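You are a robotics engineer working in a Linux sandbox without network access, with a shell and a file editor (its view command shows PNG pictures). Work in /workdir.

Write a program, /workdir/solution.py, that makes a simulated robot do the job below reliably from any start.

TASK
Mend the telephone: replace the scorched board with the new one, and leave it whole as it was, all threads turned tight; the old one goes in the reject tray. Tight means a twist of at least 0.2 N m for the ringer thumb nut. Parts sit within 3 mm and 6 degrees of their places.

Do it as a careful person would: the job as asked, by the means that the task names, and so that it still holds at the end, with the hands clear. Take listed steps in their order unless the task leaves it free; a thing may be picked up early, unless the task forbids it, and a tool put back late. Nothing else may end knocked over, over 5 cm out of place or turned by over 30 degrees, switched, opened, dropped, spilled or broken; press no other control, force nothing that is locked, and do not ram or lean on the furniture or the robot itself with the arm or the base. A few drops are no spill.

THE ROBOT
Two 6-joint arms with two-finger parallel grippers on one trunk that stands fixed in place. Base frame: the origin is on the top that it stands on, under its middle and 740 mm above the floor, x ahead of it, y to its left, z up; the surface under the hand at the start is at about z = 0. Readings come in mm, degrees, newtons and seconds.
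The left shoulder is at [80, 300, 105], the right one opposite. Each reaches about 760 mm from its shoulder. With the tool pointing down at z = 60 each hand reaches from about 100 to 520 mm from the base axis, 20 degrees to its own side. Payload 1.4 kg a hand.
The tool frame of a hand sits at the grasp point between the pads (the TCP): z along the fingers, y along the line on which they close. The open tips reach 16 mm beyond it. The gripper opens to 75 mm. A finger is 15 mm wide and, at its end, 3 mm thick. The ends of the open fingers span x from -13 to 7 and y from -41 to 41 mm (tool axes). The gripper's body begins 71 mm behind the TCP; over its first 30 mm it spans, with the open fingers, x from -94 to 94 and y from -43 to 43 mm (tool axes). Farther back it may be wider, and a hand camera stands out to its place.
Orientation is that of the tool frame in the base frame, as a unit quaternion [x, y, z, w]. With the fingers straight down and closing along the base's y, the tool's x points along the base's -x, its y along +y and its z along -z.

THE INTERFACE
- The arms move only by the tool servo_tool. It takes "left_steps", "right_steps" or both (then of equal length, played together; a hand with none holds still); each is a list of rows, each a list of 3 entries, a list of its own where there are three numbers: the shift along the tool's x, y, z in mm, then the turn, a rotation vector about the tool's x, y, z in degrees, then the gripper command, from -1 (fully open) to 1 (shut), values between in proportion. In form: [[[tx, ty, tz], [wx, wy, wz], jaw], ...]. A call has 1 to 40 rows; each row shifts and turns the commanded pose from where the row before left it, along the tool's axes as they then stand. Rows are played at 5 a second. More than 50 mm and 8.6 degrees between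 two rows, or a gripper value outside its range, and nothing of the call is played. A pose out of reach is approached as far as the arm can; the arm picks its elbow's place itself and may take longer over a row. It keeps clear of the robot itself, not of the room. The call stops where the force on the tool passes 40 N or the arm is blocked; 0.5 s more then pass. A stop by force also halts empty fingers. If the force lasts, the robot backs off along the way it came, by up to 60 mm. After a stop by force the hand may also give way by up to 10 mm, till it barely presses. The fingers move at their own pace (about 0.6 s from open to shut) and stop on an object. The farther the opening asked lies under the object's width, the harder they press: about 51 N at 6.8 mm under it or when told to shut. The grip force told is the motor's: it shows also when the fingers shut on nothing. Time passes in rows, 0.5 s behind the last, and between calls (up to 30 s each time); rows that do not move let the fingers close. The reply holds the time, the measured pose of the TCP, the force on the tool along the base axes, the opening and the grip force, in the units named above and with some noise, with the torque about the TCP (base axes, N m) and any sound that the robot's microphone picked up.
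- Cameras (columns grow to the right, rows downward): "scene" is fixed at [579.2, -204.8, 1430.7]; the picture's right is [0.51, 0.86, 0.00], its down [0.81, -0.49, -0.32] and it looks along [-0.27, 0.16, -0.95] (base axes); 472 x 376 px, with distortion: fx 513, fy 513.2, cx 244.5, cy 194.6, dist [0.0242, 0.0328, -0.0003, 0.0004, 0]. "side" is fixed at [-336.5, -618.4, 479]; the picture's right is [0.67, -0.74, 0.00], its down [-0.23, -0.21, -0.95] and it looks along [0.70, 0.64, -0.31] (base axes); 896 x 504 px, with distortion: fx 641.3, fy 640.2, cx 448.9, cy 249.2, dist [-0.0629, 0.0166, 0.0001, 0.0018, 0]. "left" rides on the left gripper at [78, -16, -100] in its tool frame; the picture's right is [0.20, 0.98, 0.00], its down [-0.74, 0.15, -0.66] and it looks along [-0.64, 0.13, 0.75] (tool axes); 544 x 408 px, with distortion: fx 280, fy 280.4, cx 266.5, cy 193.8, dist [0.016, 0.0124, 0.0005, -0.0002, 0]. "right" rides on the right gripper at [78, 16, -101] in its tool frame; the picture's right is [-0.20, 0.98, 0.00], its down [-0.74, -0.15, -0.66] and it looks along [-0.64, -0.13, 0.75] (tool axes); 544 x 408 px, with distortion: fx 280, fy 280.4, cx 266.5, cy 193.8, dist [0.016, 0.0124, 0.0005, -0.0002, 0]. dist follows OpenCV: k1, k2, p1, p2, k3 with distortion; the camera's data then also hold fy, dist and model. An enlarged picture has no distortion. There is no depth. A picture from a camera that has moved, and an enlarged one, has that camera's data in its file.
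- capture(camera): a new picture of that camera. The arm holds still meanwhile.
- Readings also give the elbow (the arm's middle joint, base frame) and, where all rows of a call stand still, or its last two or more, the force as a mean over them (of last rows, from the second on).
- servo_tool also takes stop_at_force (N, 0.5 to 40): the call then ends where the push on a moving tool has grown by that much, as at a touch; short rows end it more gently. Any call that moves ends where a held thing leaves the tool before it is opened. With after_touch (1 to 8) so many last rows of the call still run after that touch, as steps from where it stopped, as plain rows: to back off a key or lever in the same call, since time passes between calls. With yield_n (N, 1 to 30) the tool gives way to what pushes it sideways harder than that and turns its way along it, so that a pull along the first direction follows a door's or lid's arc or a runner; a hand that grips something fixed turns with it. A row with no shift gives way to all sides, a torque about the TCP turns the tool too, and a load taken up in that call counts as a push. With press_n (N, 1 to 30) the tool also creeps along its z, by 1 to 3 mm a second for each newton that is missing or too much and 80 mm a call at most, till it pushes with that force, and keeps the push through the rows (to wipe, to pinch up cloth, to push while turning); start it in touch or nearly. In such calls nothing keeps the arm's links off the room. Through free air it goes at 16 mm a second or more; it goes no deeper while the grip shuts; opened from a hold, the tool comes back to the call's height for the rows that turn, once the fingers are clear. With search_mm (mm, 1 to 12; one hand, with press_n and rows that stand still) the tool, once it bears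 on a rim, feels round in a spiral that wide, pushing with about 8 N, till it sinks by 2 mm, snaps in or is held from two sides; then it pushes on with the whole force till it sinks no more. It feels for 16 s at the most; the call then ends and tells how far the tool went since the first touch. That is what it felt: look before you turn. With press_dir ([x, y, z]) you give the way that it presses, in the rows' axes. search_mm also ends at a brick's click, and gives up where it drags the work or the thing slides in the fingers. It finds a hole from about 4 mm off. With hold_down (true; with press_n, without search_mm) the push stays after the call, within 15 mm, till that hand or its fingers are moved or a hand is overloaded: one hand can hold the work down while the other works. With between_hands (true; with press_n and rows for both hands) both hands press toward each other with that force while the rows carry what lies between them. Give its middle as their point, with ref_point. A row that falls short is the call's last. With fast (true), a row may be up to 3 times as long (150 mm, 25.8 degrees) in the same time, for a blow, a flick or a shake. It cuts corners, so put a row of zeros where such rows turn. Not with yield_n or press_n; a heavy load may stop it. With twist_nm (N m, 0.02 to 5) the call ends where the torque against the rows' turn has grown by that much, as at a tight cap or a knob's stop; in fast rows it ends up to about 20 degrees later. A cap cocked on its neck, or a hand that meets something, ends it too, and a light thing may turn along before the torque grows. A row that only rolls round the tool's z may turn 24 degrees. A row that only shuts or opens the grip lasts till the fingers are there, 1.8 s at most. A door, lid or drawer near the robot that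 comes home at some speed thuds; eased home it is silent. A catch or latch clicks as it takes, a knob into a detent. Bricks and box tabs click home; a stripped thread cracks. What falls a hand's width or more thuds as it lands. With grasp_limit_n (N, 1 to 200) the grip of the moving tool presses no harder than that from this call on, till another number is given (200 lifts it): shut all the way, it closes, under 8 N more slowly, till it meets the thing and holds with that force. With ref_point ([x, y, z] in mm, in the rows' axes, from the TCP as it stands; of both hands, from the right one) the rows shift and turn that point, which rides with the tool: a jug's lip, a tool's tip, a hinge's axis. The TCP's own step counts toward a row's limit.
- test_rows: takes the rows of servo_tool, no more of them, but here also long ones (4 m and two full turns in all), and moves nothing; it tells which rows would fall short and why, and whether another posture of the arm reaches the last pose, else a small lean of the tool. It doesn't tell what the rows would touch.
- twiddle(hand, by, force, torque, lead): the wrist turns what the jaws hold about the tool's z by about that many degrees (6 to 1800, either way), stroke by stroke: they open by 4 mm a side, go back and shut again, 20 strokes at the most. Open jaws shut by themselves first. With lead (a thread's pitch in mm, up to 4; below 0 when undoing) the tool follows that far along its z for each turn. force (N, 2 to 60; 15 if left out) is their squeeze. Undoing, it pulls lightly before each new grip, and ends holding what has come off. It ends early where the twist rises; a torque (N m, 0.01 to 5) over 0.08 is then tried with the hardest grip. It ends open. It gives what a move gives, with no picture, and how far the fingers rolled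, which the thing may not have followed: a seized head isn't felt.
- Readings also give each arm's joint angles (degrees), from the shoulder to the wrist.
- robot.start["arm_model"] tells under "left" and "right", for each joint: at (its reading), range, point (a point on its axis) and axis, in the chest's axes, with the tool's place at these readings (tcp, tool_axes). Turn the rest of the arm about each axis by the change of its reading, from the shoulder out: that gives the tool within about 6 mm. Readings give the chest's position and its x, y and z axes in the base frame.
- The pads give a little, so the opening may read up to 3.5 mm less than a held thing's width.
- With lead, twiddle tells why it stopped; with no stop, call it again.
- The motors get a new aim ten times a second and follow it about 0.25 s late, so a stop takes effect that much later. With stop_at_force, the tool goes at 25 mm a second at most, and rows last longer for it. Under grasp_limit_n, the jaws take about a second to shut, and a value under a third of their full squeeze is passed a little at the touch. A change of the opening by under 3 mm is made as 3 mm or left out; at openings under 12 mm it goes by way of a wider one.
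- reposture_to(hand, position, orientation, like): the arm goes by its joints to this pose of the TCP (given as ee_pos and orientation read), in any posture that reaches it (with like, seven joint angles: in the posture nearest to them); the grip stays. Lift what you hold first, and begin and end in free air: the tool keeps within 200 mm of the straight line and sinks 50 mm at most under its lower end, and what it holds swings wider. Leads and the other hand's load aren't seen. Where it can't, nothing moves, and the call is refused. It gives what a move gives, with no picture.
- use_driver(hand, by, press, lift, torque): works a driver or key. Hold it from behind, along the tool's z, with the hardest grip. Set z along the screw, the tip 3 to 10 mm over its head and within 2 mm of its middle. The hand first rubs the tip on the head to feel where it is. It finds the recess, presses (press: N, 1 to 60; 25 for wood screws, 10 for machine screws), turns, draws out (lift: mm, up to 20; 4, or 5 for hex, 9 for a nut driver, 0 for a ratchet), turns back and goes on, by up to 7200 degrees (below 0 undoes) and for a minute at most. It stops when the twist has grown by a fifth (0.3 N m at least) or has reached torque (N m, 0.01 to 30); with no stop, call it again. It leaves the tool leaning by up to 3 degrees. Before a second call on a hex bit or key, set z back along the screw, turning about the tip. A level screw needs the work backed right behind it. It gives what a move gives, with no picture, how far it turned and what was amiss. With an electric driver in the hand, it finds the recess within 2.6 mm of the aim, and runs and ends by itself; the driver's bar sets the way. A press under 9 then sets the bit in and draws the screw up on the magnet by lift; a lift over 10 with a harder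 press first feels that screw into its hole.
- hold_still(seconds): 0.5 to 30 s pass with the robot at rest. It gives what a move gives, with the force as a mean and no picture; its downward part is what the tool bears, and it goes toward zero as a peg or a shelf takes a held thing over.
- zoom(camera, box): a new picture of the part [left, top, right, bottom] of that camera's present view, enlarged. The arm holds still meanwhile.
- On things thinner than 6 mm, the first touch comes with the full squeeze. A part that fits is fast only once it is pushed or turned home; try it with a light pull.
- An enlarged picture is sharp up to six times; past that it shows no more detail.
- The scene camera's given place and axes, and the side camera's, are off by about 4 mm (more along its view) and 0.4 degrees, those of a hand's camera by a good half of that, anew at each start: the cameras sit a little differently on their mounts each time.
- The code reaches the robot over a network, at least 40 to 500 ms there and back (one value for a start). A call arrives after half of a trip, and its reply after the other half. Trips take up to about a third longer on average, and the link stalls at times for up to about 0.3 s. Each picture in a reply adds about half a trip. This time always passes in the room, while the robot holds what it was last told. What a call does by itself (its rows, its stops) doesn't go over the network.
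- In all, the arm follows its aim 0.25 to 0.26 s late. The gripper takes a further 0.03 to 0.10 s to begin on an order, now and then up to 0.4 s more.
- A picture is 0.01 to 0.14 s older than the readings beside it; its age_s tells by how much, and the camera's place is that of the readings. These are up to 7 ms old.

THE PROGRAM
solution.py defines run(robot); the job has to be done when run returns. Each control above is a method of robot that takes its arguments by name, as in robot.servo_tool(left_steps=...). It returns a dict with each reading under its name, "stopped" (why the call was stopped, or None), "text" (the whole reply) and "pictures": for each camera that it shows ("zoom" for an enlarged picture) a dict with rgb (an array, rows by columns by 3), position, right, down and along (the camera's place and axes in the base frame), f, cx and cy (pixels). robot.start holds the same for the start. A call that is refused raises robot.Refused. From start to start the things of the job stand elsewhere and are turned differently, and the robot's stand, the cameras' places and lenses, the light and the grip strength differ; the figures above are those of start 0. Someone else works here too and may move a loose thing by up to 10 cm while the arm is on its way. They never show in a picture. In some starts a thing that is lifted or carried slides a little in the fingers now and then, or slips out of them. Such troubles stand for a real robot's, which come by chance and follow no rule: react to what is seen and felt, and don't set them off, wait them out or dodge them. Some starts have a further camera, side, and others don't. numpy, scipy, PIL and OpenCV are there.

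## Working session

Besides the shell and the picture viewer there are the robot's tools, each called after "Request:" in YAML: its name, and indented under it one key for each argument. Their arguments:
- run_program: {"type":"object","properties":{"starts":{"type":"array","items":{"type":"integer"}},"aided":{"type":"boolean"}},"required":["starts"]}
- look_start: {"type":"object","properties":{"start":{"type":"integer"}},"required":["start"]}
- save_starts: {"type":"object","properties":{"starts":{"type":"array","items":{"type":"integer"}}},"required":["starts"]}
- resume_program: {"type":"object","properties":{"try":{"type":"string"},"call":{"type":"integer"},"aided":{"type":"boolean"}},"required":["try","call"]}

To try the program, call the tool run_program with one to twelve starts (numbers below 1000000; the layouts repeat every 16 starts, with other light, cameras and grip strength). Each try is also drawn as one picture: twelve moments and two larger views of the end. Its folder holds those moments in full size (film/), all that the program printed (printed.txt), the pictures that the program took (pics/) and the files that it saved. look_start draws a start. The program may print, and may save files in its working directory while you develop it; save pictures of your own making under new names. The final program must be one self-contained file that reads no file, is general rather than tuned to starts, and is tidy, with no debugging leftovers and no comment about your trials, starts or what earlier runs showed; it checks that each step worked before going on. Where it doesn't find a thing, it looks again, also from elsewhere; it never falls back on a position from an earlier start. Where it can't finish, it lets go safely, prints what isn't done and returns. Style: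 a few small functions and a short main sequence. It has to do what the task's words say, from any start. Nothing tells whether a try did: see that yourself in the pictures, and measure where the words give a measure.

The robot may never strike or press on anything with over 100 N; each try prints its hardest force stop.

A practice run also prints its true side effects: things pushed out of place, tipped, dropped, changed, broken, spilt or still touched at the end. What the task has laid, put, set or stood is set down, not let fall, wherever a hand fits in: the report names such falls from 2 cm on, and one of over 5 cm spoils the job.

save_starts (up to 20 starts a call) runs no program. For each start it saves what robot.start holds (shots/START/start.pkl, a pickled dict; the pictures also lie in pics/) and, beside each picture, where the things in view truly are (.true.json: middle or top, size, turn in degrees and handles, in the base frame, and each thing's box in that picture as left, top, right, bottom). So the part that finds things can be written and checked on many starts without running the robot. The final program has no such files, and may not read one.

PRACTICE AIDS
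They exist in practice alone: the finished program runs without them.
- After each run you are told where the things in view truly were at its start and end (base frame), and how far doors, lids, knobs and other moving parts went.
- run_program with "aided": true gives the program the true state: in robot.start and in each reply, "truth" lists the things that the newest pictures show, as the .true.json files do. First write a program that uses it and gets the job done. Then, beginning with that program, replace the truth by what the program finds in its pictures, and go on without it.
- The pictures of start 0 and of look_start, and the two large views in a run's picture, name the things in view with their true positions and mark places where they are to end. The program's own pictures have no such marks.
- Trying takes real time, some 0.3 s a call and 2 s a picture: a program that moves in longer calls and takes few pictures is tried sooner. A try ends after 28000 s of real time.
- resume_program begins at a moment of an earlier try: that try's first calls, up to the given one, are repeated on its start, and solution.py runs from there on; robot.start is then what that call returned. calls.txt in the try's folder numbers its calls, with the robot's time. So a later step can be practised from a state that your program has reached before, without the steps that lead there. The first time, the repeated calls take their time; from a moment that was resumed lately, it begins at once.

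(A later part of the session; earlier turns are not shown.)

```bash
cd /workdir; cat dev/p6_skills.py
```

```text
# ---------------------------------------------------------------- looking with a hand's camera

def around(bench, arm, but):
    """All that may hide something from the hand's camera, as (shape, pose)."""
    held = [(SHAPES[arm.held], arm.load())] if arm.held and arm.held not in but else []
    return bench.shapes((*but, "tray", "pad")) + [arm.fingers()] + held


def recognise(view, shape, expected, cov, others):
    """The pose of a thing at rest that may have been moved from where it is expected, or None."""
    still = fit(view, shape, expected, cov, others, reaches=(5, 3, 3))
    sure_still = support(view, shape, still, others)
    loose, size, M = cov + spread((10, 10, 0), (0, 0, 6)), (shape.high - shape.low)[:2].min(), still[0]
    if still[2] < 0.42 or sure_still < 2:
        far = scan(view, shape, expected, 130, range(-60, 61, 10), min(11, size / 5), others, 250)[1]
        close = scan(view, shape, expected, 30, range(-10, 11, 5), 3, others)[1]
        starts = [expected, close, scan(view, shape, far, 12, range(-6, 7, 3), 2, others)[1]]
        starts += [home_in(view, shape, near, loose, others) for near in (expected, far)]
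        matches = [fit(view, shape, start, loose, others, reaches=(12, 8, 5, 3)) for start in starts]
        M = max(matches, key=lambda match: match[2] * support(view, shape, (match[0], None, 0.3), others))[0]
    moved = best_fit(view, shape, level(M, expected[2, 3]), loose, others, M @ frame(hops(4, 7)))
    sure_moved = support(view, shape, moved, others)
    if max(sure_still, sure_moved) > 1:
        return (still if sure_still > max(1, 0.9 * sure_moved) else moved)[0]
    return None


def look(bench, arm, name, view=None, just_seen=False):
    """Find a thing at rest, by the whole pile that it lies in, and learn the arm's errors from it. Gives the thing's pose."""
    view, root, pile = view or arm.view(), bench.root(name), bench.pile(name)
    shape, others = joined(pile), around(bench, arm, pile)
    doubt = (5, 5, 5, 3, 3, 3) if root in bench.askew else (10, 10, 0, 0, 0, 4)
    if not arm.mark or arm.mark[0] != root:
        arm.watch(root, bench.footing(name), doubt)
    expected, cov, J = arm.expect()
    if root in bench.askew:
        rough = max((fit(view, shape, expected, cov, others, reaches=(reach, 6, 3)) for reach in (4, 10, 16)), key=lambda match: match[2])[0]
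    else:
        rough = expected if just_seen else recognise(view, shape, expected, cov, others)
    if rough is None:
        raise Lost(root)
    if root in NUTS and root not in bench.askew:
        rough = rough @ spin(2, yaw_of(expected) - yaw_of(rough))
    off = change(expected, rough)
    if off @ np.linalg.solve(cov + spread(1, 0.3), off) > 30:
        if root in bench.askew or root == "new board" and arm.trained and has_moved(expected, rough, 25, 15):
            raise Lost(root)
        arm.watch(root, level(rough, 0), doubt)
        expected, cov, J = arm.expect()
    found, found_cov, edges = fit(view, shape, expected, cov, others, rough, (4, 3))
    if edges < 0.2 and just_seen:
        return bench.poses[name]
    if edges < 0.2:
        raise Lost(root)
    M = arm.learn(expected, cov, J, found, found_cov)
    view.pose = arm.pose() @ arm.mount
    bench.shift(name, M)
    return M @ pile[name]


def see_held(arm, view):
    """Find how the thing in the hand sits between the fingers now, searching more widely if it has slid.

    The camera looks along the handset, so it can't tell a slide of that the long way.
    """
    shape, M, pads, fingers = SHAPES[arm.held], arm.load(), inv(arm.in_hand) @ frame(PAD), [arm.fingers()]
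    along = 0.1 if arm.held == "handset" else 1
    firm = spread((1.5 * along, 0.7, 1.5), (1, 2, 1), pads)
    match = max((fit(view, shape, M, firm, fingers, reaches=reaches) for reaches in ((4, 3), (12, 6, 3))), key=lambda match: match[2])
    if match[2] < 0.8 * arm.likeness or has_moved(M, match[0], 3, 3):
        slides = motion([(x * along, 0, z, 0, turn, 0) for x, z, turn in product((-8, -4, 0, 4, 8), (-4, 0, 4, 8), range(-18, 19, 6))])
        loose = spread((6 * along, 0.7, 6), (1.5, 10, 1.5), pads)
        match = best_fit(view, shape, M, loose, fingers, [match[0], *M @ pads @ slides @ inv(pads)])
    arm.in_hand, arm.likeness = inv(arm.pose()) @ match[0], match[2]


def look_with_load(bench, arm, name, just_seen=False):
    view = arm.view()
    see_held(arm, view)
    return look(bench, arm, name, view, just_seen)


def sight(bench, arm, q, name):
    """How many points of the edges of a thing's pile the camera would see in this posture, along x or y, whichever are fewer."""
    then, view, pile = copy(arm), copy(arm.last_view), bench.pile(name)
    then.q, view.pose = q, arm.pose(q) @ arm.mount
    return abs(outline(view, joined(pile), bench.footing(name), around(bench, then, pile))[1][:, :2]).sum(0).min()


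def find_vantage(bench, arm, name, near):
    """Take the hand to a place near this pose, as far to one side as its camera needs to see a thing well."""
    aside = bench.chance.uniform((-300, -300, 0, -90), (300, 300, 120, 90), (1500, 4)) * np.linspace(0, 1, 1500)[:, None] ** 0.4
    q = arm.posture(frame(near[:3, 3] + aside[:, :3], aside[:, 3]) @ frame(-near[:3, 3]) @ near)
    q = q[leeway(q) > 3]
    q = q[bench.room(arm, q, arm.cargo()) > 15]
    if not len(q):
        raise Trouble(f"the {name} is out of reach")
    q = q[::len(q) // 120 + 1]
    cost = norm((q - np.nan_to_num(arm.posture(near))) * (1, 1, 1, 1, 1, 0.4), axis=1) / 7
    travel(bench, arm, q[np.argmax([min(sight(bench, arm, one, name), 70) for one in q] - cost)])


def look_past_load(bench, arm, name, goal):
    """Carry the thing in the hand toward a goal, and look from there at the thing named."""
    find_vantage(bench, arm, name, hover(arm, arm.held, goal, inv(arm.in_hand)))
    look_with_load(bench, arm, name)


def look_round(bench, arm, name, count, near=200, far=330):
    """Take the hand to several places, each unlike the others, from which its camera sees a thing; pause at each."""
    postures, been = viewpoints(bench, arm, name, near, far), []
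    for _ in range(min(count, len(postures))):
        novelty = np.min([norm(postures - q, axis=1) for q in been], axis=0, initial=80) if been else 0
        travel(bench, arm, postures[(novelty - norm(postures - arm.q, axis=1) / 10).argmax()])
        been.append(arm.q)
        yield arm.view()


def train(bench, arm, name):
    """Before an arm's first use, learn its errors by looking at one thing from several sides; the looks have to agree."""
    if not arm.trained:
        arm.errors, arm.doubt = 0 * DOUBT, np.diag(DOUBT ** 2)
        arm.find_fingers()
        arm.watch(name, bench.footing(name), (3, 3, 0, 0, 0, 1.2))
        mark = arm.mark
        for view in look_round(bench, arm, name, 3):
            look(bench, arm, name, view)
            if arm.mark is not mark:
                raise Lost(name)
        arm.trained = True


def check_way_round(bench, arm, name):
    """A board looks much the same from afar when turned end for end; tell which it is by the last picture."""
    M, others = bench.poses[name], around(bench, arm, [name])
    as_thought, turned = (best_fit(arm.last_view, SHAPES[name], N, spread(2, 1), others, [N])[2] for N in (M, M @ spin(2, 180)))
    if turned > as_thought:
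        bench.poses[name], arm.mark = M @ spin(2, 180), None
        raise Trouble(f"the {name} lies the other way round")


def come_down(bench, name, M):
    """Suppose a thing at this pose to have dropped straight down, onto whatever is there."""
    tops = [N[2, 3] + shape.high[2] for shape, N in bench.shapes([name, "leaflet"]) if (abs(put(inv(N), M[:3, 3])) < shape.high)[:2].all()]
    bench.poses[name] = level(M, min(max(tops, default=0), max(M[2, 3], 0)))


def gather(bench, arm, name, shape):
    """Evidence of a stray from three sides. The things round it may have been knocked, so they are looked at again."""
    if not arm.held:
        arm.jaws = WIDEST
    for view in look_round(bench, arm, name, 3, 220, 360):
        for other in {bench.root(n) for n, M in bench.poses.items() if norm((M - bench.poses[name])[:2, 3]) < 250} - {name, "leaflet", *bench.askew}:
            pile = bench.pile(other)
            M, _, edges = fit(view, joined(pile), bench.footing(other), spread((4, 4, 1), (0.5, 0.5, 2)), around(bench, arm, (*pile, name)))
            if edges > 0.3:
                bench.shift(other, M)
        known = bench.shapes(bench.pile(name)) + around(bench, arm, bench.poses)
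        yield Evidence(view, shape, known, bench.over_table, bench.poses[name][:3, 3])


def ways_to_lie(name, yaw):
    """The attitudes in which to search for a thing that was last seen with this turn."""
    turns = np.arange(0, 360, 20) if name in NUTS else np.arange(-80, 81, 20)
    return np.vstack([spin(2, yaw + turns[:1 if name in NUTS and abs(way[2, 2]) > 0.99 else None]) @ way for way in rests(name)])


def peaks(scores, points, apart, count):
    """Where scores, with a row for each attitude and a column for each point, are high: at several points, and in several attitudes there."""
    for _ in range(count):
        row, column = np.unravel_index(scores.argmax(), scores.shape)
        close = norm(points - points[column], axis=1) < apart
        scores[:, close] *= 0.9
        scores[row, close] = 0
        yield row, column


def identify(bench, shape, ways, evidence, near):
    """Search several views for a shape that lies round a point, more or less in one of these ways. Gives how sure the match is, and its pose."""
    def rate(M, poses, step):
        return sum(one.rate(M, poses, step * size / 60) for one in evidence)

    def judged(M):
        M, _, edges = fit_views([(one.view, one.known) for one in evidence], shape, M, loose, M, (10, 6, 4, 3))
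        colour = rate(M, M[None], 3)[0] / size ** 2 / len(evidence)
        return (colour + 0.1) * edges, M, colour, edges

    size = min(np.prod(shape.high - shape.low) ** (1 / 3), 90)
    across, loose = np.arange(-150, 150, size / 5), spread(size / 8, 12, frame(shape.middle))
    shifts = np.stack(np.meshgrid(across, across, np.arange(0, 110, size / 4)), -1).reshape(-1, 3)
    shifts, ways = shifts[norm(shifts[:, :2], axis=1) < 150], frame((near - put(ways, shape.middle)) * (1, 1, 0)) @ ways
    scores = np.array([np.concatenate([rate(M, frame(some) @ M, 9) for some in np.array_split(shifts, 4)]) for M in ways])
    starts = [frame(shifts[column]) @ ways[row] for row, column in peaks(scores, shifts, size, 20)]
    matches = [judged(climb(rate, M, loose, (7, 6, 5, 5, 4, 4, 3, 3))) for M in starts]
    for draw in bench.chance.multivariate_normal(np.zeros(6), loose, 30):
        matches.append(judged(max(matches, key=lambda match: match[0])[1] @ motion(draw * (0.5, 0.5, 0.5, 1, 1, 1))))
    return max(matches, key=lambda match: match[0])


def guess_from_above(bench, name, pile, centre, radius):
    """Put a stray where the scene camera shows something most like it."""
    for arm in bench.arms:
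        go_home(bench, arm)
    view = bench.overview()
    for shape, M in bench.shapes((*pile, "tray", "pad")):
        view.cover(put(M, shape.points), 0)
    shapes = [joined({n: way @ M for n, M in pile.items()}) for way in rests(name)[:2]]
    M = max((search(view, shape, [centre], radius, []) for shape in shapes), key=lambda match: match[0])[1]
    bench.askew.discard(name)
    bench.shift(name, M)


def find_again(bench, name):
    """Search for a thing that has been moved or has fallen: with a hand's camera, round where it was or where the scene camera has it."""
    pile, last, evidence = bench.pile(name) if name == "base" else {name: np.eye(4)}, level(bench.poses[name], 0), []
    shape, ways = joined(pile), ways_to_lie(name, yaw_of(last))
    for radius in (0, 0, 250, 0, 600, 0):
        arm = min(bench.arms, key=lambda arm: norm((arm.foot - bench.poses[name])[:2, 3]) + 250 * (not arm.trained) + 400 * bool(arm.held))
        if radius or not arm.trained:
            guess_from_above(bench, name, pile, last, radius or 150)
            evidence = []
        if not arm.trained:
            return
        evidence = evidence[-3:] + list(gather(bench, arm, name, shape))
        if evidence:
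            _, M, colour, edges = identify(bench, shape, ways, evidence, bench.poses[name][:3, 3])
            if name in NUTS:
                M = M @ spin(2, np.degrees(np.arctan2(-M[2, 1], -M[2, 0])))
            if name in SEATS:
                bench.askew.add(name)
            bench.shift(name, M)
            if edges > 0.27 and colour > 0.15:
                return
    raise Trouble(f"the {name} can't be found")


# ---------------------------------------------------------------- taking and putting

def reach_for(bench, name, grip):
    """Bring the open fingers round a thing, by eye."""
    arm, planned = grip.arm, bench.poses[name]
    train(bench, arm, "base" if name in bench.askew else bench.root(name))
    arm.jaws = grip.wide
    find_vantage(bench, arm, name, hover(arm, name, planned, grip.hand))
    look(bench, arm, name)
    if name == "new board":
        check_way_round(bench, arm, name)
    for _ in range(3):
        M = bench.poses[name]
        if has_moved(planned, M, 40, 12):
            raise Trouble(f"the {name} has been moved")
        travel(bench, arm, arm.posture(hover(arm, name, M, grip.hand)))
        if not has_moved(M, look(bench, arm, name), 5, 3):
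            break
    planned = bench.poses[name]
    arm.glide(planned @ drawn_back(grip, NEAR + 6))
    M = look(bench, arm, name)
    if has_moved(planned, M, 12, 8):
        raise Trouble(f"the {name} has been moved")
    if has_moved(arm.pose(), M @ drawn_back(grip, NEAR + 6), 2.5, 2):
        arm.settle(M @ drawn_back(grip, NEAR + 4), 1.5)
    arm.glide(M @ grip.hand, 8)
    if has_moved(arm.pose(), M @ grip.hand, 5, 3):
        arm.relax()
        raise Trouble(f"the fingers met something on the way to the {name}")
    arm.settle(M @ grip.hand, 1)


def shut_on(arm, name, width):
    arm.open_to(0)
    arm.mark = None
    if not width - 5 < arm.opening < width + 2.5:
        raise Trouble(f"the fingers missed the {name}")


def take(bench, name, grip, M):
    """Note that the shut fingers hold a thing, which is at this pose."""
    arm = grip.arm
    arm.held, arm.grip, arm.in_hand, arm.likeness = name, grip, inv(arm.pose()) @ M, 0
    del bench.poses[name]
    bench.seated.discard(name)
    bench.askew.discard(name)


def lift(bench, arm):
    M = arm.load()
    arm.glide(raised(arm.pose(), NEAR), 6, False)
    arm.settle(hover(arm, arm.held, M, inv(arm.in_hand)), 3)
    see_held(arm, arm.view())


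def pick(bench, name, grip):
    if not bench.holder(name):
        reach_for(bench, name, grip)
        shut_on(grip.arm, name, grip.width)
        take(bench, name, grip, look(bench, grip.arm, name))
        lift(bench, grip.arm)


def carry(bench, arm, goal):
    travel(bench, arm, arm.posture(hover(arm, arm.held, goal, inv(arm.in_hand))))
< truncated lines 302-342 >
...  if not blocked:
        arm.settle(raised(goal, 14) @ inv(arm.in_hand), 2.5)
    if blocked or touch_down(arm, goal) > 13:
        bench.headroom[cells(name, goal, 0)] = 0
        bench.strays |= {n for n, M in bench.poses.items() if n in SEATS and n not in bench.seated and (cells(n, M, 100) & cells(name, goal, 5)).any()}
        raise Trouble(f"something is in the way of the {name}")
    release(bench, arm, goal[2, 3] if lean_of(goal) < 1 else 0)
    withdraw(bench, arm, name)
    if lean_of(goal) < 1:
        look(bench, arm, name)
    else:
        find_again(bench, name)


# ---------------------------------------------------------------- seating parts

def approach(bench, arm, offset):
    """Bring the part in the hand near this pose in the base's frame."""
    look_past_load(bench, arm, "base", bench.seat(arm.held) @ spin(2, yaw_of(offset)))
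    carry(bench, arm, bench.seat(arm.held) @ spin(2, yaw_of(offset)))
    arm.glide(bench.poses["base"] @ raised(offset, 2) @ inv(arm.in_hand), 10)


def line_up(bench, arm, offset, mm=0.9):
    """Bring the part in the hand from near by to this pose in the base's frame, by eye. Gives the base's pose."""
    for _ in range(4):
        base = look_with_load(bench, arm, "base", just_seen=True)
        if is_at(arm.load(), base @ offset, mm):
            break
        arm.settle(base @ offset @ inv(arm.in_hand), mm * 2 / 3)
    return base


def misfit(name, M, seat):
    """How far a part is off its seat: sideways, in turn, and upward at its highest corner."""
    offset, shape = inv(seat) @ M, SHAPES[name]
    return norm(offset[:2, 3]), abs(yaw_of(offset)), put(offset, shape.hull * (1, 1, 0))[:, 2].max()


def hops(step, count):
    """Sideways shifts on a honeycomb, from its middle outward."""
    shifts = np.array([(i + j / 2, j * 0.866, 0) for i, j in product(range(-3, 4), repeat=2)]) * step
    return shifts[np.argsort(norm(shifts, axis=1), kind="stable")][:count]


def lower_onto_base(bench, arm):
    """Lower the part in the hand onto its seat in short stages, a little to one side after another if it stays up."""
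    name = arm.held
    for shift in hops(1.6, 7):
        offset = frame(SEATS[name] + shift)
        approach(bench, arm, raised(offset, NEAR))
        base = line_up(bench, arm, raised(offset, NEAR))
        for height in (14.5, 11, 6):
            arm.settle(base @ raised(offset, height) @ inv(arm.in_hand), 0.7)
            if arm.load()[2, 3] > (base @ offset)[2, 3] + height + 2.5:
                break
        above = touch_down(arm, base @ offset)
        see_held(arm, arm.view())
        up = misfit(name, arm.load(), base @ frame(SEATS[name]))[2]
        if up < (6 if name in ("housing", "handset") else 4) or name == "housing" and "snap" in arm.heard:
            return above
        arm.mark = None
        lift(bench, arm)
    raise Trouble(f"the {name} doesn't go onto its seat")


def inspect(bench, arm, name):
    """How far a part that has been let go on the base is off its seat. The handset, with no pins to guide it, is looked at from all round."""
    rest, views = {n: offset for n, offset in bench.pile(name).items() if n != name}, []
    for view in chain([arm.view()], look_round(bench, arm, name, 3 if name == "handset" else 0)):
        base = look(bench, arm, "base", view)
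        base = fit(view, joined(rest), base, spread((2, 2, 0.3), (0.1, 0.1, 1)), around(bench, arm, rest), reaches=(4, 3))[0]
        view.pose = inv(base) @ view.pose
        views.append((view, [(shape, inv(base) @ M) for shape, M in around(bench, arm, [name])]))
    M, play = bench.pile(name)[name], spread((4, 4, 1.5), (1, 1, 3))
    matches = [fit_views(views, SHAPES[name], M, play, start, (5, 3, 3)) for start in M @ frame(hops(3, 7))]
    bench.poses[name] = bench.poses["base"] @ max(matches, key=lambda match: match[2])[0]
    return misfit(name, bench.poses[name], bench.seat(name))


def fetch(bench, name):
    """Get a thing into a hand and over its goal, putting it down on the way if no single grip will do."""
    for _ in range(3):
        if needs_regrip(bench, name):
            put_aside(bench, name)
    move = choose_grip(bench, name, *goals_of(bench, name))
    if not move.grip:
        raise Trouble(f"the {name} is out of reach")
    pick(bench, name, move.grip)
    return move


def snap_on(bench, name):
    """Seat the housing and press it down till it is heard to snap; after that it can't be lifted off again."""
    if name in bench.seated:
        return
    arm = fetch(bench, name).grip.arm
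    arm.heard = ""
    lower_onto_base(bench, arm)
    for force in (8, 14, 20, 26, 32):
        if "snap" not in arm.heard:
            arm.press(force)
    arm.press(arm.push + 3)
    arm.press(arm.push / 2)
    if "snap" not in arm.heard:
        raise Trouble(f"the {name} doesn't snap home")
    release(bench, arm, SEATS[name][2])
    bench.shift("base", bench.poses[name])
    bench.seated.add(name)
    withdraw(bench, arm, name)


def hold_in_place(bench, name):
    """Grip a part that lies a little off its seat, and raise it just enough to be shifted. Gives the arm."""
    grip, offset = choose_grip(bench, name, *goals_of(bench, name)).grip, inv(bench.poses["base"]) @ bench.poses[name]
    reach_for(bench, name, grip)
    shut_on(grip.arm, name, grip.width)
    take(bench, name, grip, bench.poses[name])
    M = look(bench, grip.arm, "base", just_seen=True) @ offset
    grip.arm.in_hand = inv(grip.arm.pose()) @ M
    grip.arm.settle(raised(grip.arm.pose(), 4), 0.8)
    return grip.arm


def put_back(bench, name):
    """Seat a part and check it. No pins guide the handset, so it is centred by eye, and again in a new grip if need be."""
    for play in (1.1, 1.4, 1.7, 2.2) if name == "handset" else (3, 3, 3, 3):
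        if name == "handset" and name in bench.seated and max(misfit(name, bench.poses[name], bench.seat(name))) < 6:
            arm, above = hold_in_place(bench, name), 0
        else:
            arm = fetch(bench, name).grip.arm
            above = lower_onto_base(bench, arm)
        if name == "handset":
            line_up(bench, arm, raised(frame(SEATS[name]), above + 1.5), 0.5)
        release(bench, arm, SEATS[name][2])
        bench.seated.add(name)
        withdraw(bench, arm, name)
        sideways, turn, up = inspect(bench, arm, name)
        if sideways < play and turn < 4 and up < 3:
            bench.poses[name] = level(bench.poses[name], SEATS[name][2])
            return
    raise Trouble(f"the {name} is off its seat")


# ---------------------------------------------------------------- the nuts

def nut_height(bench, arm, name):
    """Look at the telephone and at a nut on its stud. Gives how far the nut is above its seat."""
    view = arm.view()
    nut = look(bench, arm, name, view)
    M = fit(view, SHAPES[name], nut, spread((0.4, 0.4, 2), 0.3), around(bench, arm, [name]), reaches=(6, 3, 3))[0]
    bench.poses[name] = raised(bench.poses[name], M[2, 3] - nut[2, 3])
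    return bench.poses[name][2, 3] - SEATS[name][2]


def round_nut(bench, name, sweep, last):
    """The postures that take the hand round a nut to this heading in the telephone's frame."""
    middle = (sweep.low + sweep.high) / 2
    now = (yaw_of(inv(bench.poses[name]) @ sweep.arm.pose()) - middle) % 360 - 180 + middle
    path = sweep.arm.posture(bench.poses[name] @ spin(2, np.linspace(now, last, 20)) @ hand_at(NUT_HEAD, 0, sweep.tilt))
    if leeway(path).min() < 0:
        raise Trouble(f"the way round the {name} is out of reach")
    return path


def stroke(bench, name, sweep, last, **limits):
    """Turn the gripped nut, pressing on it so that the telephone stays put. Gives how far it went if the twist stopped it, else None."""
    arm, path, before = sweep.arm, round_nut(bench, name, sweep, last), sweep.arm.pose()
    arm.press(10)
    stopped = arm.play(paced(np.vstack([arm.goal, path]), 35), False, **limits)
    arm.relax()
    if stopped and "torque" not in stopped:
        raise Trouble(f"the turning of the {name} was stopped: {stopped}")
    return norm(change(before, arm.pose())[3:]) if stopped else None


def regrip(bench, name, sweep, heading):
    """Let go of a nut, go round it and grip it at this heading."""
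    arm = sweep.arm
    arm.open_to(NUT_WIDE)
    arm.mark = None
    look(bench, arm, name)
    arm.follow(round_nut(bench, name, sweep, heading))
    nut_height(bench, arm, name)
    arm.settle(bench.poses[name] @ hand_at(NUT_HEAD, heading, sweep.tilt), 1.3)
    shut_on(arm, name, NUT_WIDTH)


def take_hold(bench, name, grip, heading):
    grip.arm.grip = grip
    reach_for(bench, name, grip._replace(hand=hand_at(NUT_HEAD, heading, grip.tilt)))
    shut_on(grip.arm, name, grip.width)


def unscrew(bench, name, grip):
    """Turn a nut till it comes off, and lift it."""
    arm, sweep = grip.arm, choose_sweep(bench, name, grip.arm, grip.tilt)
    take_hold(bench, name, grip, sweep.low)
    for done in np.arange(1, 80) * (sweep.high - sweep.low) / 360:
        stroke(bench, name, sweep, sweep.high)
        if done > 12:
            break
        if bench.poses[name][2, 3] - SEATS[name][2] > 5 or done > 6.4:
            gripped = arm.pose()
            arm.glide(raised(gripped, 9), 4, False)
            if arm.pose()[2, 3] - gripped[2, 3] > 6:
                take(bench, name, grip, arm.pose() @ inv(gripped) @ bench.poses[name])
                return lift(bench, arm)
            arm.glide(gripped, 4, False)
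        regrip(bench, name, sweep, sweep.low)
    raise Trouble(f"the {name} doesn't come off")


def start_nut(bench, arm, yaw):
    """Lower the nut in the hand over its stud: it is on where it sinks below the height at which its rim rests on the stud."""
    name = arm.held
    seat = frame(SEATS[name], yaw)
    approach(bench, arm, raised(seat, 14))
    base, rim = line_up(bench, arm, raised(seat, 12)), None
    for shift in [np.array([3.8, 0, 0]), *hops(1.6, 19)]:
        M = base @ seat @ frame(shift)
        arm.settle(raised(M, 12) @ inv(arm.in_hand), 0.6)
        height = touch_down(arm, raised(M, 7))
        if height < (rim or -9) - 1.6:
            return
        rim = max(rim or -9, height)
        arm.glide(raised(M, 12) @ inv(arm.in_hand), 8)
    raise Trouble(f"the {name} doesn't find its stud")


def screw_on(bench, name):
    """Start a nut on its stud, or take hold of it if it is there, and turn it till a new grip moves it no farther."""
    if name in bench.seated:
        grip = min(usable(bench, name, STEEP), key=lambda way: way[0])[1]
        arm, sweep = grip.arm, choose_sweep(bench, name, grip.arm, grip.tilt)
        take_hold(bench, name, grip, sweep.high)
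    else:
        grip = fetch(bench, name).grip
        arm, sweep = grip.arm, choose_sweep(bench, name, grip.arm, grip.tilt)
        start_nut(bench, arm, sweep.high - yaw_of(inv(arm.in_hand)) - 180)
        arm.held, bench.poses[name] = None, raised(bench.seat(name), 6)
        bench.seated.add(name)
    stopped_before = False
    for _ in range(int(10 * 360 / (sweep.high - sweep.low))):
        went = stroke(bench, name, sweep, sweep.low, twist_nm=0.3)
        if stopped_before and went is not None and went < 30:
            arm.open_to(grip.wide)
            if nut_height(bench, arm, name) > 1.5:
                break
            bench.poses[name] = bench.seat(name)
            return withdraw(bench, arm, name)
        stopped_before = went is not None
        regrip(bench, name, sweep, sweep.high)
    raise Trouble(f"the {name} doesn't go tight on its seat")


# ---------------------------------------------------------------- the job

def put_aside(bench, name):
    grip = way_aside(bench, name).grip
    if name in NUTS and name in bench.seated:
        unscrew(bench, name, grip)
    pick(bench, name, grip)
    goal = way_aside(bench, name).goal
    carry(bench, grip.arm, goal)
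    set_down(bench, grip.arm, goal)


def bring_near(bench, name):
    plan_places(bench, name)
    if name in bench.places:
        put_aside(bench, name)


def reject(bench, name):
    _, grip, goal = fetch(bench, name)
    offset = inv(bench.poses["tray"]) @ goal
    look_past_load(bench, grip.arm, "tray", goal)
    carry(bench, grip.arm, bench.poses["tray"] @ offset)
    set_down(bench, grip.arm, bench.poses["tray"] @ offset)


STEPS = [(bring_near, "new board"), *((put_aside, name) for name in TAKEN_OFF[:-1]), (reject, "scorched board"), (put_back, "new board"),
         (put_back, "ringer"), (screw_on, NUTS[0]), (screw_on, NUTS[1]), (put_back, "keypad"), (snap_on, "housing"), (put_back, "handset")]


def back_off(bench, arm):
    """Stop pushing, let go of anything but a load, and rise clear."""
    arm.relax()
    if arm.held and arm.opening < arm.grip.width - 8:
        come_down(bench, arm.held, arm.load())
        bench.strays.add(arm.held)
        arm.held = None
    if not arm.held and arm.jaws == 0:
        arm.open_to(min(arm.opening + 14, WIDEST))
    rising = arm.posture(raised(arm.pose(), np.arange(10, min(200 - arm.pose()[2, 3], 65), 10)))
    arm.mark, rising = None, rising[np.cumprod(leeway(rising) > 1) > 0]
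    if len(rising):
        arm.follow(rising, 10)


def attempt(bench, step, name):
    """Do a step; after trouble get clear, find what has gone astray, and do it again."""
    for tries in range(6):
        try:
            for arm in bench.arms if tries else ():
                back_off(bench, arm)
            for stray in sorted(bench.strays):
                find_again(bench, stray)
                bench.strays.remove(stray)
            return step(bench, name)
        except Exception as trouble:
            bench.strays |= {trouble.name} if isinstance(trouble, Lost) else set()
            print(f"{name}: {trouble}")
    raise Trouble(f"gave up on the {name}")


def let_go(bench, name):
    """Stand the thing in the hand on the table or, failing that, lower it onto whatever is under it."""
    try:
        attempt(bench, put_aside, name)
    except Trouble:
        arm = bench.holder(name)
        if arm:
            come_down(bench, name, arm.load())
            touch_down(arm, grounded(name, arm.load(), bench.poses[name][2, 3]))
            release(bench, arm, bench.poses[name][2, 3])


def leave(bench):
    """Empty the hands and take them away."""
    for arm in bench.arms:
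        try:
            if arm.held:
                let_go(bench, arm.held)
            back_off(bench, arm)
            go_home(bench, arm)
        except Exception as trouble:
            print(f"the {arm.side} hand isn't clear: {trouble}")


def run(robot):
    bench, left_to_do = Bench(robot), list(STEPS)
    try:
        survey(bench)
        for step, name in STEPS:
            attempt(bench, step, name)
            left_to_do.pop(0)
    except Exception as trouble:
        print(f"{trouble}; not done:", ", ".join(f"{step.__name__.replace('_', ' ')} ({name})" for step, name in left_to_do))
    if bench.headroom is not None:
        leave(bench)
```

```bash
cd /workdir; sed -n 298,346p dev/p6_skills.py; cat dev/p5_plan.py
```

```text
def carry(bench, arm, goal):
    travel(bench, arm, arm.posture(hover(arm, arm.held, goal, inv(arm.in_hand))))


def touch_down(arm, M):
    """Lower the thing in the hand toward a pose till something holds it up. Gives how far above that pose it stopped."""
    for depth in (8, 14, 20):
        arm.glide(raised(M, -depth) @ inv(arm.in_hand), 6, False)
        above = arm.pose()[2, 3] - (M @ inv(arm.in_hand))[2, 3]
        if above + depth > 4:
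            return above
    raise Trouble(f"nothing holds the {arm.held} up")


def release(bench, arm, floor):
    """Open the fingers round a thing that stands by itself."""
    arm.relax()
    bench.poses[arm.held] = level(arm.load(), floor)
    arm.held = arm.mark = None
    arm.open_to(arm.grip.wide)


def withdraw(bench, arm, name):
    M, hand = bench.poses[name], inv(bench.poses[name]) @ arm.pose()
    arm.glide(M @ drawn_back(arm.grip._replace(hand=hand), NEAR + 6 * (arm.grip.tilt == ODD)), 8)
    arm.glide(hover(arm, name, M, hand))


def clutter(bench, arm, view, goal):
    """The area in mm², at and round the place for the thing in the hand, that should be bare table and isn't."""
    shape = SHAPES[arm.held]
    seen, expected, depth = backdrop(view, bench.shapes() + around(bench, arm, bench.poses), bench.over_table)
    open_table = cv2.erode(view.clear & (expected == tone(TABLE_COLOUR)).all(2), np.ones((21, 21)))
    odd = open_table & view.region(put(goal, shape.points) * (1, 1, 0), 16) & (norm((seen - expected) * (0.25, 1, 1), axis=2) > 0.2)
    return ((depth[odd > 0] / view.f) ** 2).sum()


def set_down(bench, arm, goal):
    """Stand the thing in the hand on the table or in the tray. If something is in its way, the loose things near by are looked for."""
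    name, view = arm.held, arm.view()
    see_held(arm, view)
    blocked = clutter(bench, arm, view, goal) > 120
    if not blocked:
        arm.settle(raised(goal, 14) @ inv(arm.in_hand), 2.5)
    if blocked or touch_down(arm, goal) > 13:
        bench.headroom[cells(name, goal, 0)] = 0
        bench.strays |= {n for n, M in bench.poses.items() if n in SEATS and n not in bench.seated and (cells(n, M, 100) & cells(name, goal, 5)).any()}
# ---------------------------------------------------------------- choosing grips, places and ways

PAD = np.array([-3, 0, 10])
BOARD_GRIPS = [((0, 7.8, 13), heading, 27.7 if heading % 180 else 21.5, 44) for heading in (0, 90, 180, 270)]
NUT_HEAD, NUT_WIDTH, NUT_WIDE = (0, 0, 30), 23.5, 44
NUT_GRIPS = [(NUT_HEAD, heading, NUT_WIDTH, NUT_WIDE) for heading in range(0, 360, 60)]
# Where the pads touch, the hand's heading, the thing's width there, and how wide the jaws open for it.
GRIPS = {"handset": [((0, 0, 34), heading, 34.4, 52) for heading in (0, 180)],
         "housing": [((0, 52, 72), heading, 21.3, 32) for heading in (0, 180)],
         "keypad": [((0, 0, 17), heading, 55.2, 72) for heading in (90, 270)],
         "ringer": [((x, 0, 11), heading, 41, 54) for x in (-22.4, 22.4) for heading in (0, 180)],
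         "scorched board": BOARD_GRIPS, "new board": BOARD_GRIPS, "left nut": NUT_GRIPS, "right nut": NUT_GRIPS}
# Further pinches for a thing that has toppled: the pads' frame, whose y they close along, the width and the opening.
PINCHES = {"handset": [(frame((x, 0, 9), 90), 56, 70) for x in (-79, 79)],
           "ringer": [(frame((x, 0, 11.5)) @ spin(0, 90), 23, 36) for x in (-22.4, 22.4)],
           "keypad": [(frame((0, y, 16), 90), 55.2, 72) for y in (-22, 24)],
           **dict.fromkeys(NUTS, [(frame((-3, 0, 17.5)) @ spin(0, 90), 35, 55), (frame((0, 0, 14)), 13.4, 34)])}
TAKEN_OFF = ("handset", "housing", "keypad", *NUTS, "ringer", "scorched board")
BULKY_FIRST = ("scorched board", "new board", "housing", "handset", "keypad", "ringer", *NUTS)
LEAST_LIFT, NEAR, STEEP, STEEPEST, ODD = {"handset": 47, "housing": 58, "keypad": 42}, 18, 30, 48, 99
Grip, Move = namedtuple("Grip", "arm hand width wide tilt"), namedtuple("Move", "cost grip goal")
Sweep = namedtuple("Sweep", "cost low high arm tilt")


def hand_at(point, heading, tilt):
    return tool(point, heading, tilt) @ frame(-PAD)


def grips(bench, name, steepest):
    """The usual ways to hold a thing, with the hand's pose in the thing's frame."""
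    tilts = range(-18 if name == "keypad" else 0, 1 + (steepest if "board" in name else STEEP), 6)
    for arm, tilt, (point, heading, width, wide) in product(bench.arms, tilts, GRIPS[name]):
        between_cradles = frame((7 - 0.33 * tilt if name == "housing" else 0, 0, 0))
        yield Grip(arm, hand_at(point, heading, tilt) @ between_cradles, width, wide, tilt)


def odd_grips(bench, name, M):
    """Ways to pinch a thing at this pose from any side, where the fingers fit round it."""
    pinches = [(frame(point, heading), width, wide) for point, heading, width, wide in GRIPS[name] if heading < 180] + PINCHES.get(name, [])
    for arm, (pads, width, wide), heading, tilt in product(bench.arms, pinches, (0, 180), range(0, 360, 9)):
        grip = Grip(arm, pads @ hand_at((0, 0, 0), heading, tilt), width, wide, ODD)
        if off_table(grip, M) and SHAPES[name].distance(put(drawn_back(grip, np.arange(0, 25, 6)), finger_points(wide))).min() > 2:
            yield grip


def drawn_back(grip, distance):
    """The hand's pose on its way into a grip: from above as the thing stands or, for an odd grip, along the fingers."""
    return grip.hand @ frame(np.multiply.outer(distance, (0, 0, -1.6) if grip.tilt == ODD else grip.hand[2, :3]))


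def off_table(grip, M):
    """Whether the open hand keeps clear of the table in its grip on a thing at this pose; in letting go, the tips may touch first."""
    arm, hand = grip.arm, M @ grip.hand
    balls, tips = arm.hand_balls(grip.wide)[:-FINGER_BALLS], put(hand, finger_points(grip.wide))[:, 2].min()
    letting_go = arm.held and np.allclose(grip.hand @ arm.in_hand, np.eye(4))
    return hand[2, 2] < -0.35 and (put(hand, balls[:, :3])[:, 2] - balls[:, 3]).min() > 4 and tips > (-6 if letting_go else 1)


def squeeze_room(bench, name, grip):
    """The least gap between the arm and the things close round this one, on the way into a grip and while the jaws shut."""
    arm, M = grip.arm, bench.poses[name]
    way_in = np.array([*M @ drawn_back(grip, np.arange(0, 25, 8)), raised(M, 40) @ grip.hand, raised(M, 58) @ grip.hand])
    fingers = np.vstack([*put(way_in, finger_points(grip.wide)), put(way_in[0], finger_points(grip.width))])
    balls = np.vstack([np.pad(fingers, ((0, 0), (0, 1))), arm.balls(arm.posture(way_in[0]))[:-FINGER_BALLS] + (0, 0, 0, 3)])
    return min((shape.distance(put(inv(N), balls[:, :3])) - balls[:, 3]).min() if gap(balls, N, shape.low, shape.high) < 9 else 9
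               for shape, N in bench.shapes([name]))


def hover(arm, name, M, hand):
    """The hand's pose over its grip on a thing, or a stack of them: well up or, where reach is short, just clear and leaning outward."""
    best, point = raised(M, np.maximum(73 - M[..., 2, 3], 58)) @ hand, (M @ hand)[..., :3, 3]
    outward = frame(point, np.degrees(np.arctan2(point[..., 1] - arm.foot[1, 3], point[..., 0] - arm.foot[0, 3])))
    for lean in (0, 2, 4, 6, 8):
        short = leeway(arm.posture(best)) < 6
        if short.any():
            leaning = outward @ spin(1, -lean) @ inv(outward) @ M
            lift = M[..., 2, 3] + LEAST_LIFT.get(name, 32) - put(leaning, SHAPES[name].hull)[..., 2].min(-1)
            best = np.where(short[..., None, None], raised(leaning, lift) @ hand, best)
    return best


def effort(bench, name, grip, poses, among=(), snug=False):
    """How awkward it is to have a thing at each of these poses, all in one attitude, and to lift it; inf where it can't be done.

    Snug is for a thing that has come to lie in a tight place: it rises straight out of it, and the arm does without its margins.
    """
    arm, cost, but = grip.arm, np.full(len(poses), np.inf), (name, "pad", *among)
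    if not len(poses) or not off_table(grip, poses[0]):
        return cost
    low, near = arm.posture(poses @ grip.hand), arm.posture(poses @ drawn_back(grip, NEAR))
    clear, high = arm.posture(raised(poses, LEAST_LIFT.get(name, 32)) @ grip.hand), arm.posture(hover(arm, name, poses, grip.hand))
    can, load = leeway(np.array([low, near, high])).min(0) > 3, None if snug else (name, inv(grip.hand))
    if can.any():
        room = np.minimum(bench.room(arm, low[can], None, but, -99), bench.room(arm, high[can], load, but, -99))
        spare, reach = leeway(np.array([low[can], clear[can]])).min(0), norm(poses[can, :2, 3] - arm.foot[:2, 3], axis=1)
        lean = 180 - lean_of(poses[0] @ grip.hand)
        cost[can] = np.clip(14 - spare, 0, 20) / 4 + np.maximum(30 - room, 0) / 10 + reach / 400 + (lean / 25) ** 2
        cost[can] += np.where(room > (-12 if snug else 6), np.maximum(6 - room, 0) / 2, np.inf)
    return cost


def choose_sweep(bench, name, arm, tilt):
    """The best run of headings, in the telephone's frame, for turning a nut with this arm and tilt."""
    headings, sweeps = np.arange(0, 720, 10), [Sweep(np.inf, 0, 0, arm, tilt)]
    hands = bench.seat(name) @ spin(2, headings) @ hand_at(NUT_HEAD, 0, tilt)
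    q = arm.posture(hands)
    spare = np.minimum(leeway(q), leeway(arm.posture(raised(hands, NEAR))))
    can = spare > 5
    if can.any():
        can[can] = bench.room(arm, q[can], None, (*bench.seated, name, "pad"), -99) > 8
    for run in (slice(first, first + count) for first, count in product(range(36), (19, 16, 13, 10, 7))):
        if can[run].all():
            sway, roll = abs(np.diff(q[run, :3], axis=0)).mean(), abs(q[run, 5].mean())
            sweeps.append(Sweep(80 / len(q[run]) + 2 * sway + max(14 - spare[run].min(), 0) / 4 + roll / 100, *headings[run][[0, -1]], arm, tilt))
    return min(sweeps)


def with_turning(bench, name, ways):
    """Of these grips with their efforts, the possible ones; that of a nut comes to include the turning."""
    ways = [way for way in ways if way[0] < np.inf]
    if name in NUTS:
        turning = {way: choose_sweep(bench, name, *way).cost for way in {(grip.arm, grip.tilt) for _, grip in ways}}
        ways = [(cost + turning[grip.arm, grip.tilt], grip) for cost, grip in ways]
    return [way for way in ways if way[0] < np.inf]


def usable(bench, name, steepest):
    """The grips in which a thing can be had now, each with its effort: easy ones if there are any, else all that can be squeezed in."""
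    holder = bench.holder(name)
    if holder:
        return [(0, holder.grip._replace(hand=inv(holder.in_hand)))]
    M, usual, any_way = bench.poses[name], list(grips(bench, name, steepest)), steepest > STEEP
    easy = [] if name in bench.askew else [(effort(bench, name, grip, M[None], bench.pile(name))[0], grip) for grip in usual]
    easy = with_turning(bench, name, easy)
    if easy or name in bench.seated:
        return easy
    snug = [(effort(bench, name, grip, M[None], bench.poses, True)[0], grip) for grip in [*usual, *(odd_grips(bench, name, M) if any_way else ())]]
    snug = [(cost + (grip.tilt == ODD), grip, squeeze_room(bench, name, grip)) for cost, grip in snug if cost < np.inf]
    snug = [(cost + max(6 - room, 0), grip) for cost, grip, room in snug if room > 0.5]
    return snug if any_way else with_turning(bench, name, snug)


def alike(name, M):
    """The poses in which a thing looks the same as at this one."""
    return M @ spin(2, np.arange(0, 360, 30 if name in NUTS and lean_of(M) < 1 else 360))


def goals_of(bench, name):
    """The poses in which a thing may end, and the things among which it then lies."""
    if name == "scorched board":
        return np.array([bench.poses["tray"] @ frame((0, 0, 4), yaw) for yaw in (0, 180, -12, 12, 168, 192)]), ["tray"]
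    return alike(name, bench.seat(name)), bench.seated


def choose_grip(bench, name, goals, among=(), steepest=STEEP):
    """The easiest way to bring a thing to one of the goals in one grip."""
    best = Move(np.inf, None, None)
    for now, grip in usable(bench, name, steepest):
        if now < best.cost:
            cost = now + effort(bench, name, grip, goals, among)
            if cost.min() < best.cost:
                best = Move(cost.min(), grip, goals[cost.argmin()])
    return best


def free_room(bench, name, poses):
    """How far a thing on the table at each of these poses is from the nearest cell that isn't free."""
    free = bench.headroom > SHAPES[name].high[2]
    for other, M in bench.poses.items():
        if other != name and other != "leaflet":
            free &= ~cells(other, M, 0)
    room = cv2.distanceTransform(free.astype(np.uint8), cv2.DIST_L2, 5) * CELL - CELL / 2
    return sample(room, (put(poses, SHAPES[name].hull) - GRID[0, 0])[..., 1::-1] / CELL).min(1)


def ways_to_stand(name):
    """The attitudes in which a thing can be let go on the table so that it ends upright: level, or leaning too little to topple."""
    shape = SHAPES[name]
    limits = [0, 0] if name in NUTS else np.degrees(np.arctan2(shape.high[1::-1], shape.middle[2])) - 12
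    leans = [spin(axis, side * angle) for axis in (0, 1) for angle in np.arange(12, limits[axis], 12) for side in (1, -1)]
    return [np.eye(4)] + [grounded(name, M) for M in leans]


def crampedness(bench, name, spots):
    """The mean effort of taking a thing up a hand's breadth from each of these spots, which is high near walls and the limits of reach."""
    round_about = (frame(hops(80, 7)[1:])[:, None] @ spots).reshape(-1, 4, 4)
    efforts = [effort(bench, name, grip, round_about, bench.poses, True) for grip in grips(bench, name, STEEP)]
    return np.min(efforts, 0, initial=20).reshape(6, -1).mean(0)


def spot_for(bench, name, attitude, bringers, whim):
    """The easiest way to let a thing go on the table in this attitude, such that it can be stood up, or brought to its goal, from there."""
    near = GRID[(bench.headroom > 0) & (norm(GRID - bench.poses["base"][:3, 3], axis=2) < 700)]
    spots = frame(bench.chance.choice(near, 30000) + bench.chance.uniform(-5, 5, (30000, 3)) * (1, 1, 0), bench.chance.uniform(0, 360, 30000))
    room = free_room(bench, name, spots @ attitude)
    cost = np.maximum(25 + 0.4 * SHAPES[name].high[2] - room, 0) / 12 + norm(spots[:, :3, 3] - bench.poses["base"][:3, 3], axis=1) / 300
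    cost += np.maximum(bench.front + 150 - spots[:, 0, 3], 0) / 40
    spots, cost = spots[room > 12][:600], cost[room > 12][:600]
    if lean_of(attitude) < 45:
        takers = [(effort(bench, name, grip, *goals_of(bench, name)).min(), grip) for grip in grips(bench, name, STEEP)]
        rest, takers = np.eye(4), with_turning(bench, name, takers)
    else:
        rest, takers = attitude, [(0, grip) for grip in odd_grips(bench, name, attitude) if any(off_table(grip, M) for M in ways_to_stand(name))]
    there, back = (np.reshape([first + effort(bench, name, grip, poses) for first, grip in ways if first < np.inf], (-1, max(len(spots), 1)))
                   for ways, poses in ((bringers, spots @ attitude), (takers, spots @ rest)))
    cost = cost + there.min(0, initial=np.inf) + back.min(0, initial=25 if rest is attitude else np.inf) + whim * bench.chance.random(len(spots))
    if not np.isfinite(cost).any():
        return Move(np.inf, None, None)
    few = np.argsort(cost)[:50]
    best = few[(cost[few] + crampedness(bench, name, spots[few])).argmin()]
    return Move(cost[best], bringers[there[:, best].argmin()][1], spots[best] @ attitude)


def choose_spot(bench, name, whim):
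    """The easiest way to put a thing down: upright or, after a fall, as nearly so as the hand can, with the least way left to tip."""
    bringers, best, middle = usable(bench, name, STEEPEST), Move(np.inf, None, None), SHAPES[name].middle
    ways = [((put(M, middle) - middle)[2] / 2, M) for M in ways_to_stand(name)] + [(lean_of(M) / 4, M) for M in rests(name)[1:-1]]
    for drawback, attitude in sorted(ways, key=lambda way: way[0]) if any(grip.tilt == ODD for _, grip in bringers) else ways[:1]:
        able = [(cost + drawback, grip) for cost, grip in bringers if off_table(grip, attitude)]
        if able and min(cost for cost, _ in able) + 4 < best.cost:
            best = min(best, spot_for(bench, name, attitude, able, whim), key=lambda move: move.cost)
    return best


def headroom_left(bench, name, move):
    """How tall a thing may be in each cell if this move is to stay possible."""
    headroom, arm = np.where(cells(name, move.goal, 0), 0, bench.headroom), move.grip.arm
    for M in (bench.poses.get(name, move.goal), move.goal):
        for *centre, radius in arm.balls(arm.posture(M @ move.grip.hand))[ARM_BALLS:]:
            under = norm(GRID[..., :2] - centre[:2], axis=2) < radius
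            headroom[under] = np.minimum(headroom[under], centre[2] - radius - 10)
    return headroom


def needs_regrip(bench, name):
    """Whether a thing has to be put down on the way to its goal; a nut can be started only from a true grip."""
    holder = bench.holder(name)
    if holder and (holder.grip.tilt > STEEP or name in NUTS and has_moved(inv(holder.in_hand), holder.grip.hand, 4.5, 6)):
        return True
    return name in NUTS and name in bench.askew or choose_grip(bench, name, *goals_of(bench, name)).cost > (12 if "board" in name else 99)


def draft(bench, names, whim):
    """A place on the table for each of these things that needs one, or None. A board needs one if no single grip will do."""
    then, places = copy(bench), {}
    for name in sorted(names, key=BULKY_FIRST.index):
        gone = set(names[:names.index(name)])
        then.poses = {**{n: M for n, M in bench.poses.items() if n not in gone}, **{n: M for n, M in places.items() if n in gone}}
        then.seated = bench.seated - gone
        if "board" not in name or bench.holder(name) or needs_regrip(then, name):
            move = choose_spot(then, name, whim)
            if not move.grip:
                return None
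            if name != "new board":
                then.headroom = headroom_left(then, name, move)
            places[name], then.poses[name], then.seated = move.goal, move.goal, then.seated - {name}
        if "board" in name and not bench.holder(name):
            then.headroom = headroom_left(then, name, choose_grip(then, name, *goals_of(then, name)))
    return places


def plan_places(bench, first):
    """Share out the table among this thing and those that have yet to be taken off the telephone."""
    names = [first] + [name for name in TAKEN_OFF if name != first and {name, "scorched board"} <= bench.seated]
    for whim in (0, 2, 4, 6, 8, 10):
        places = draft(bench, names, whim)
        if places is not None:
            bench.places = places
            return
    raise Trouble("there is no room on the table")


def way_aside(bench, name):
    """The move that takes a thing to its place on the table, with the places shared out anew if that one won't do."""
    for anew in (name in bench.askew, True):
        if anew:
            plan_places(bench, name)
        if name in bench.places and free_room(bench, name, bench.places[name][None])[0] > 4:
            move = choose_grip(bench, name, alike(name, bench.places[name]), steepest=STEEPEST)
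            if move.grip:
                return move
    raise Trouble(f"there is no place for the {name}")


def find_way(bench, arm, goal, margin=25):
    """Postures that lead to the goal clear of everything: straight there, or by others tried from both ends, or with a smaller margin."""
    start, load = arm.goal, arm.cargo()
    ends = np.array([start, goal])
    at_ends = bench.room(arm, ends, load)

    def clear(a, b):
        q = finely([a, b], 3)
        needed = np.minimum(margin, (at_ends - 3 + 0.6 * abs(q[:, None, :4] - ends[:, :4]).max(2)).min(1))
        return (bench.room(arm, q, load) > needed).all()

    def extended(ways, via):
        nearest = sorted(ways[1:], key=lambda way: norm(way[-1] - via))[:2]
        return next((way + [via] for way in ways[:1] + nearest if clear(way[-1], via)), None)

    if clear(start, goal):
        return [goal]
    vias = start + bench.chance.uniform(-0.1, 1.1, (1500, 6)) * (goal - start)
    vias[:, 1:4] += bench.chance.uniform(0, 1, (1500, 1)) * (HOME - vias)[:, 1:4]
    vias += bench.chance.normal(0, 12, vias.shape)
    vias = vias[leeway(vias) > 3]
    vias = vias[bench.room(arm, vias, load) > margin + 3]
    trees = [[start]], [[goal]]
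    for via in vias[np.argsort(norm(vias[:, None] - ends, axis=2).sum(1))]:
        out, back = (extended(ways, via) for ways in trees)
        if out and back:
            return out[1:] + back[-2::-1]
        for ways, way in zip(trees, (out, back)):
            ways += [way] if way else []
    if margin < 15:
        raise Trouble(f"there is no clear way for the {arm.side} arm")
    return find_way(bench, arm, goal, margin - 6)


def go_home(bench, arm):
    if abs(arm.q - arm.home).max() > 3:
        arm.follow(find_way(bench, arm, arm.home))


def travel(bench, arm, goal):
    """Bring an arm to a posture, the other one having made room."""
    go_home(bench, bench.arms[arm is bench.arms[0]])
    if leeway(goal) < 0:
        raise Trouble("the place is out of reach")
    arm.follow(find_way(bench, arm, goal), 25 if arm.held else 35)


def viewpoints(bench, arm, name, near, far):
    """Postures, well clear of everything, in which the hand's camera has a thing in view beyond the fingers."""
    point = put(bench.poses[name], SHAPES[name].middle)
    q = bench.chance.uniform((-40, -35, 40, 30, -25, -100), (40, 50, 140, 84, 25, 100), (40000, 6))
    q[:, 0] += np.degrees(np.arctan2(*(point - arm.foot[:3, 3])[1::-1]))
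    hands = arm.pose(q)
    x, y, depth = put(inv(hands @ arm.mount), point).T
    framed = (abs(x) < 0.45 * depth) & (abs(y + 0.32 * depth) < 0.2 * depth) & (depth > near) & (depth < far)
    q = q[framed & (hands[:, 2, 2] < -0.75) & (leeway(q) > 3)]
    q = q[:400][bench.room(arm, q[:400], arm.cargo()) > 40]
    eyes, others = (arm.pose(q) @ arm.mount)[:, :3, 3], bench.shapes((*bench.pile(name), "tray", "pad"))
    hidden = np.any([shape.cast(put(inv(M), point), put(inv(M), eyes)).min(1) < 1 for shape, M in others], 0)
    return q if hidden.all() else q[~hidden]
```

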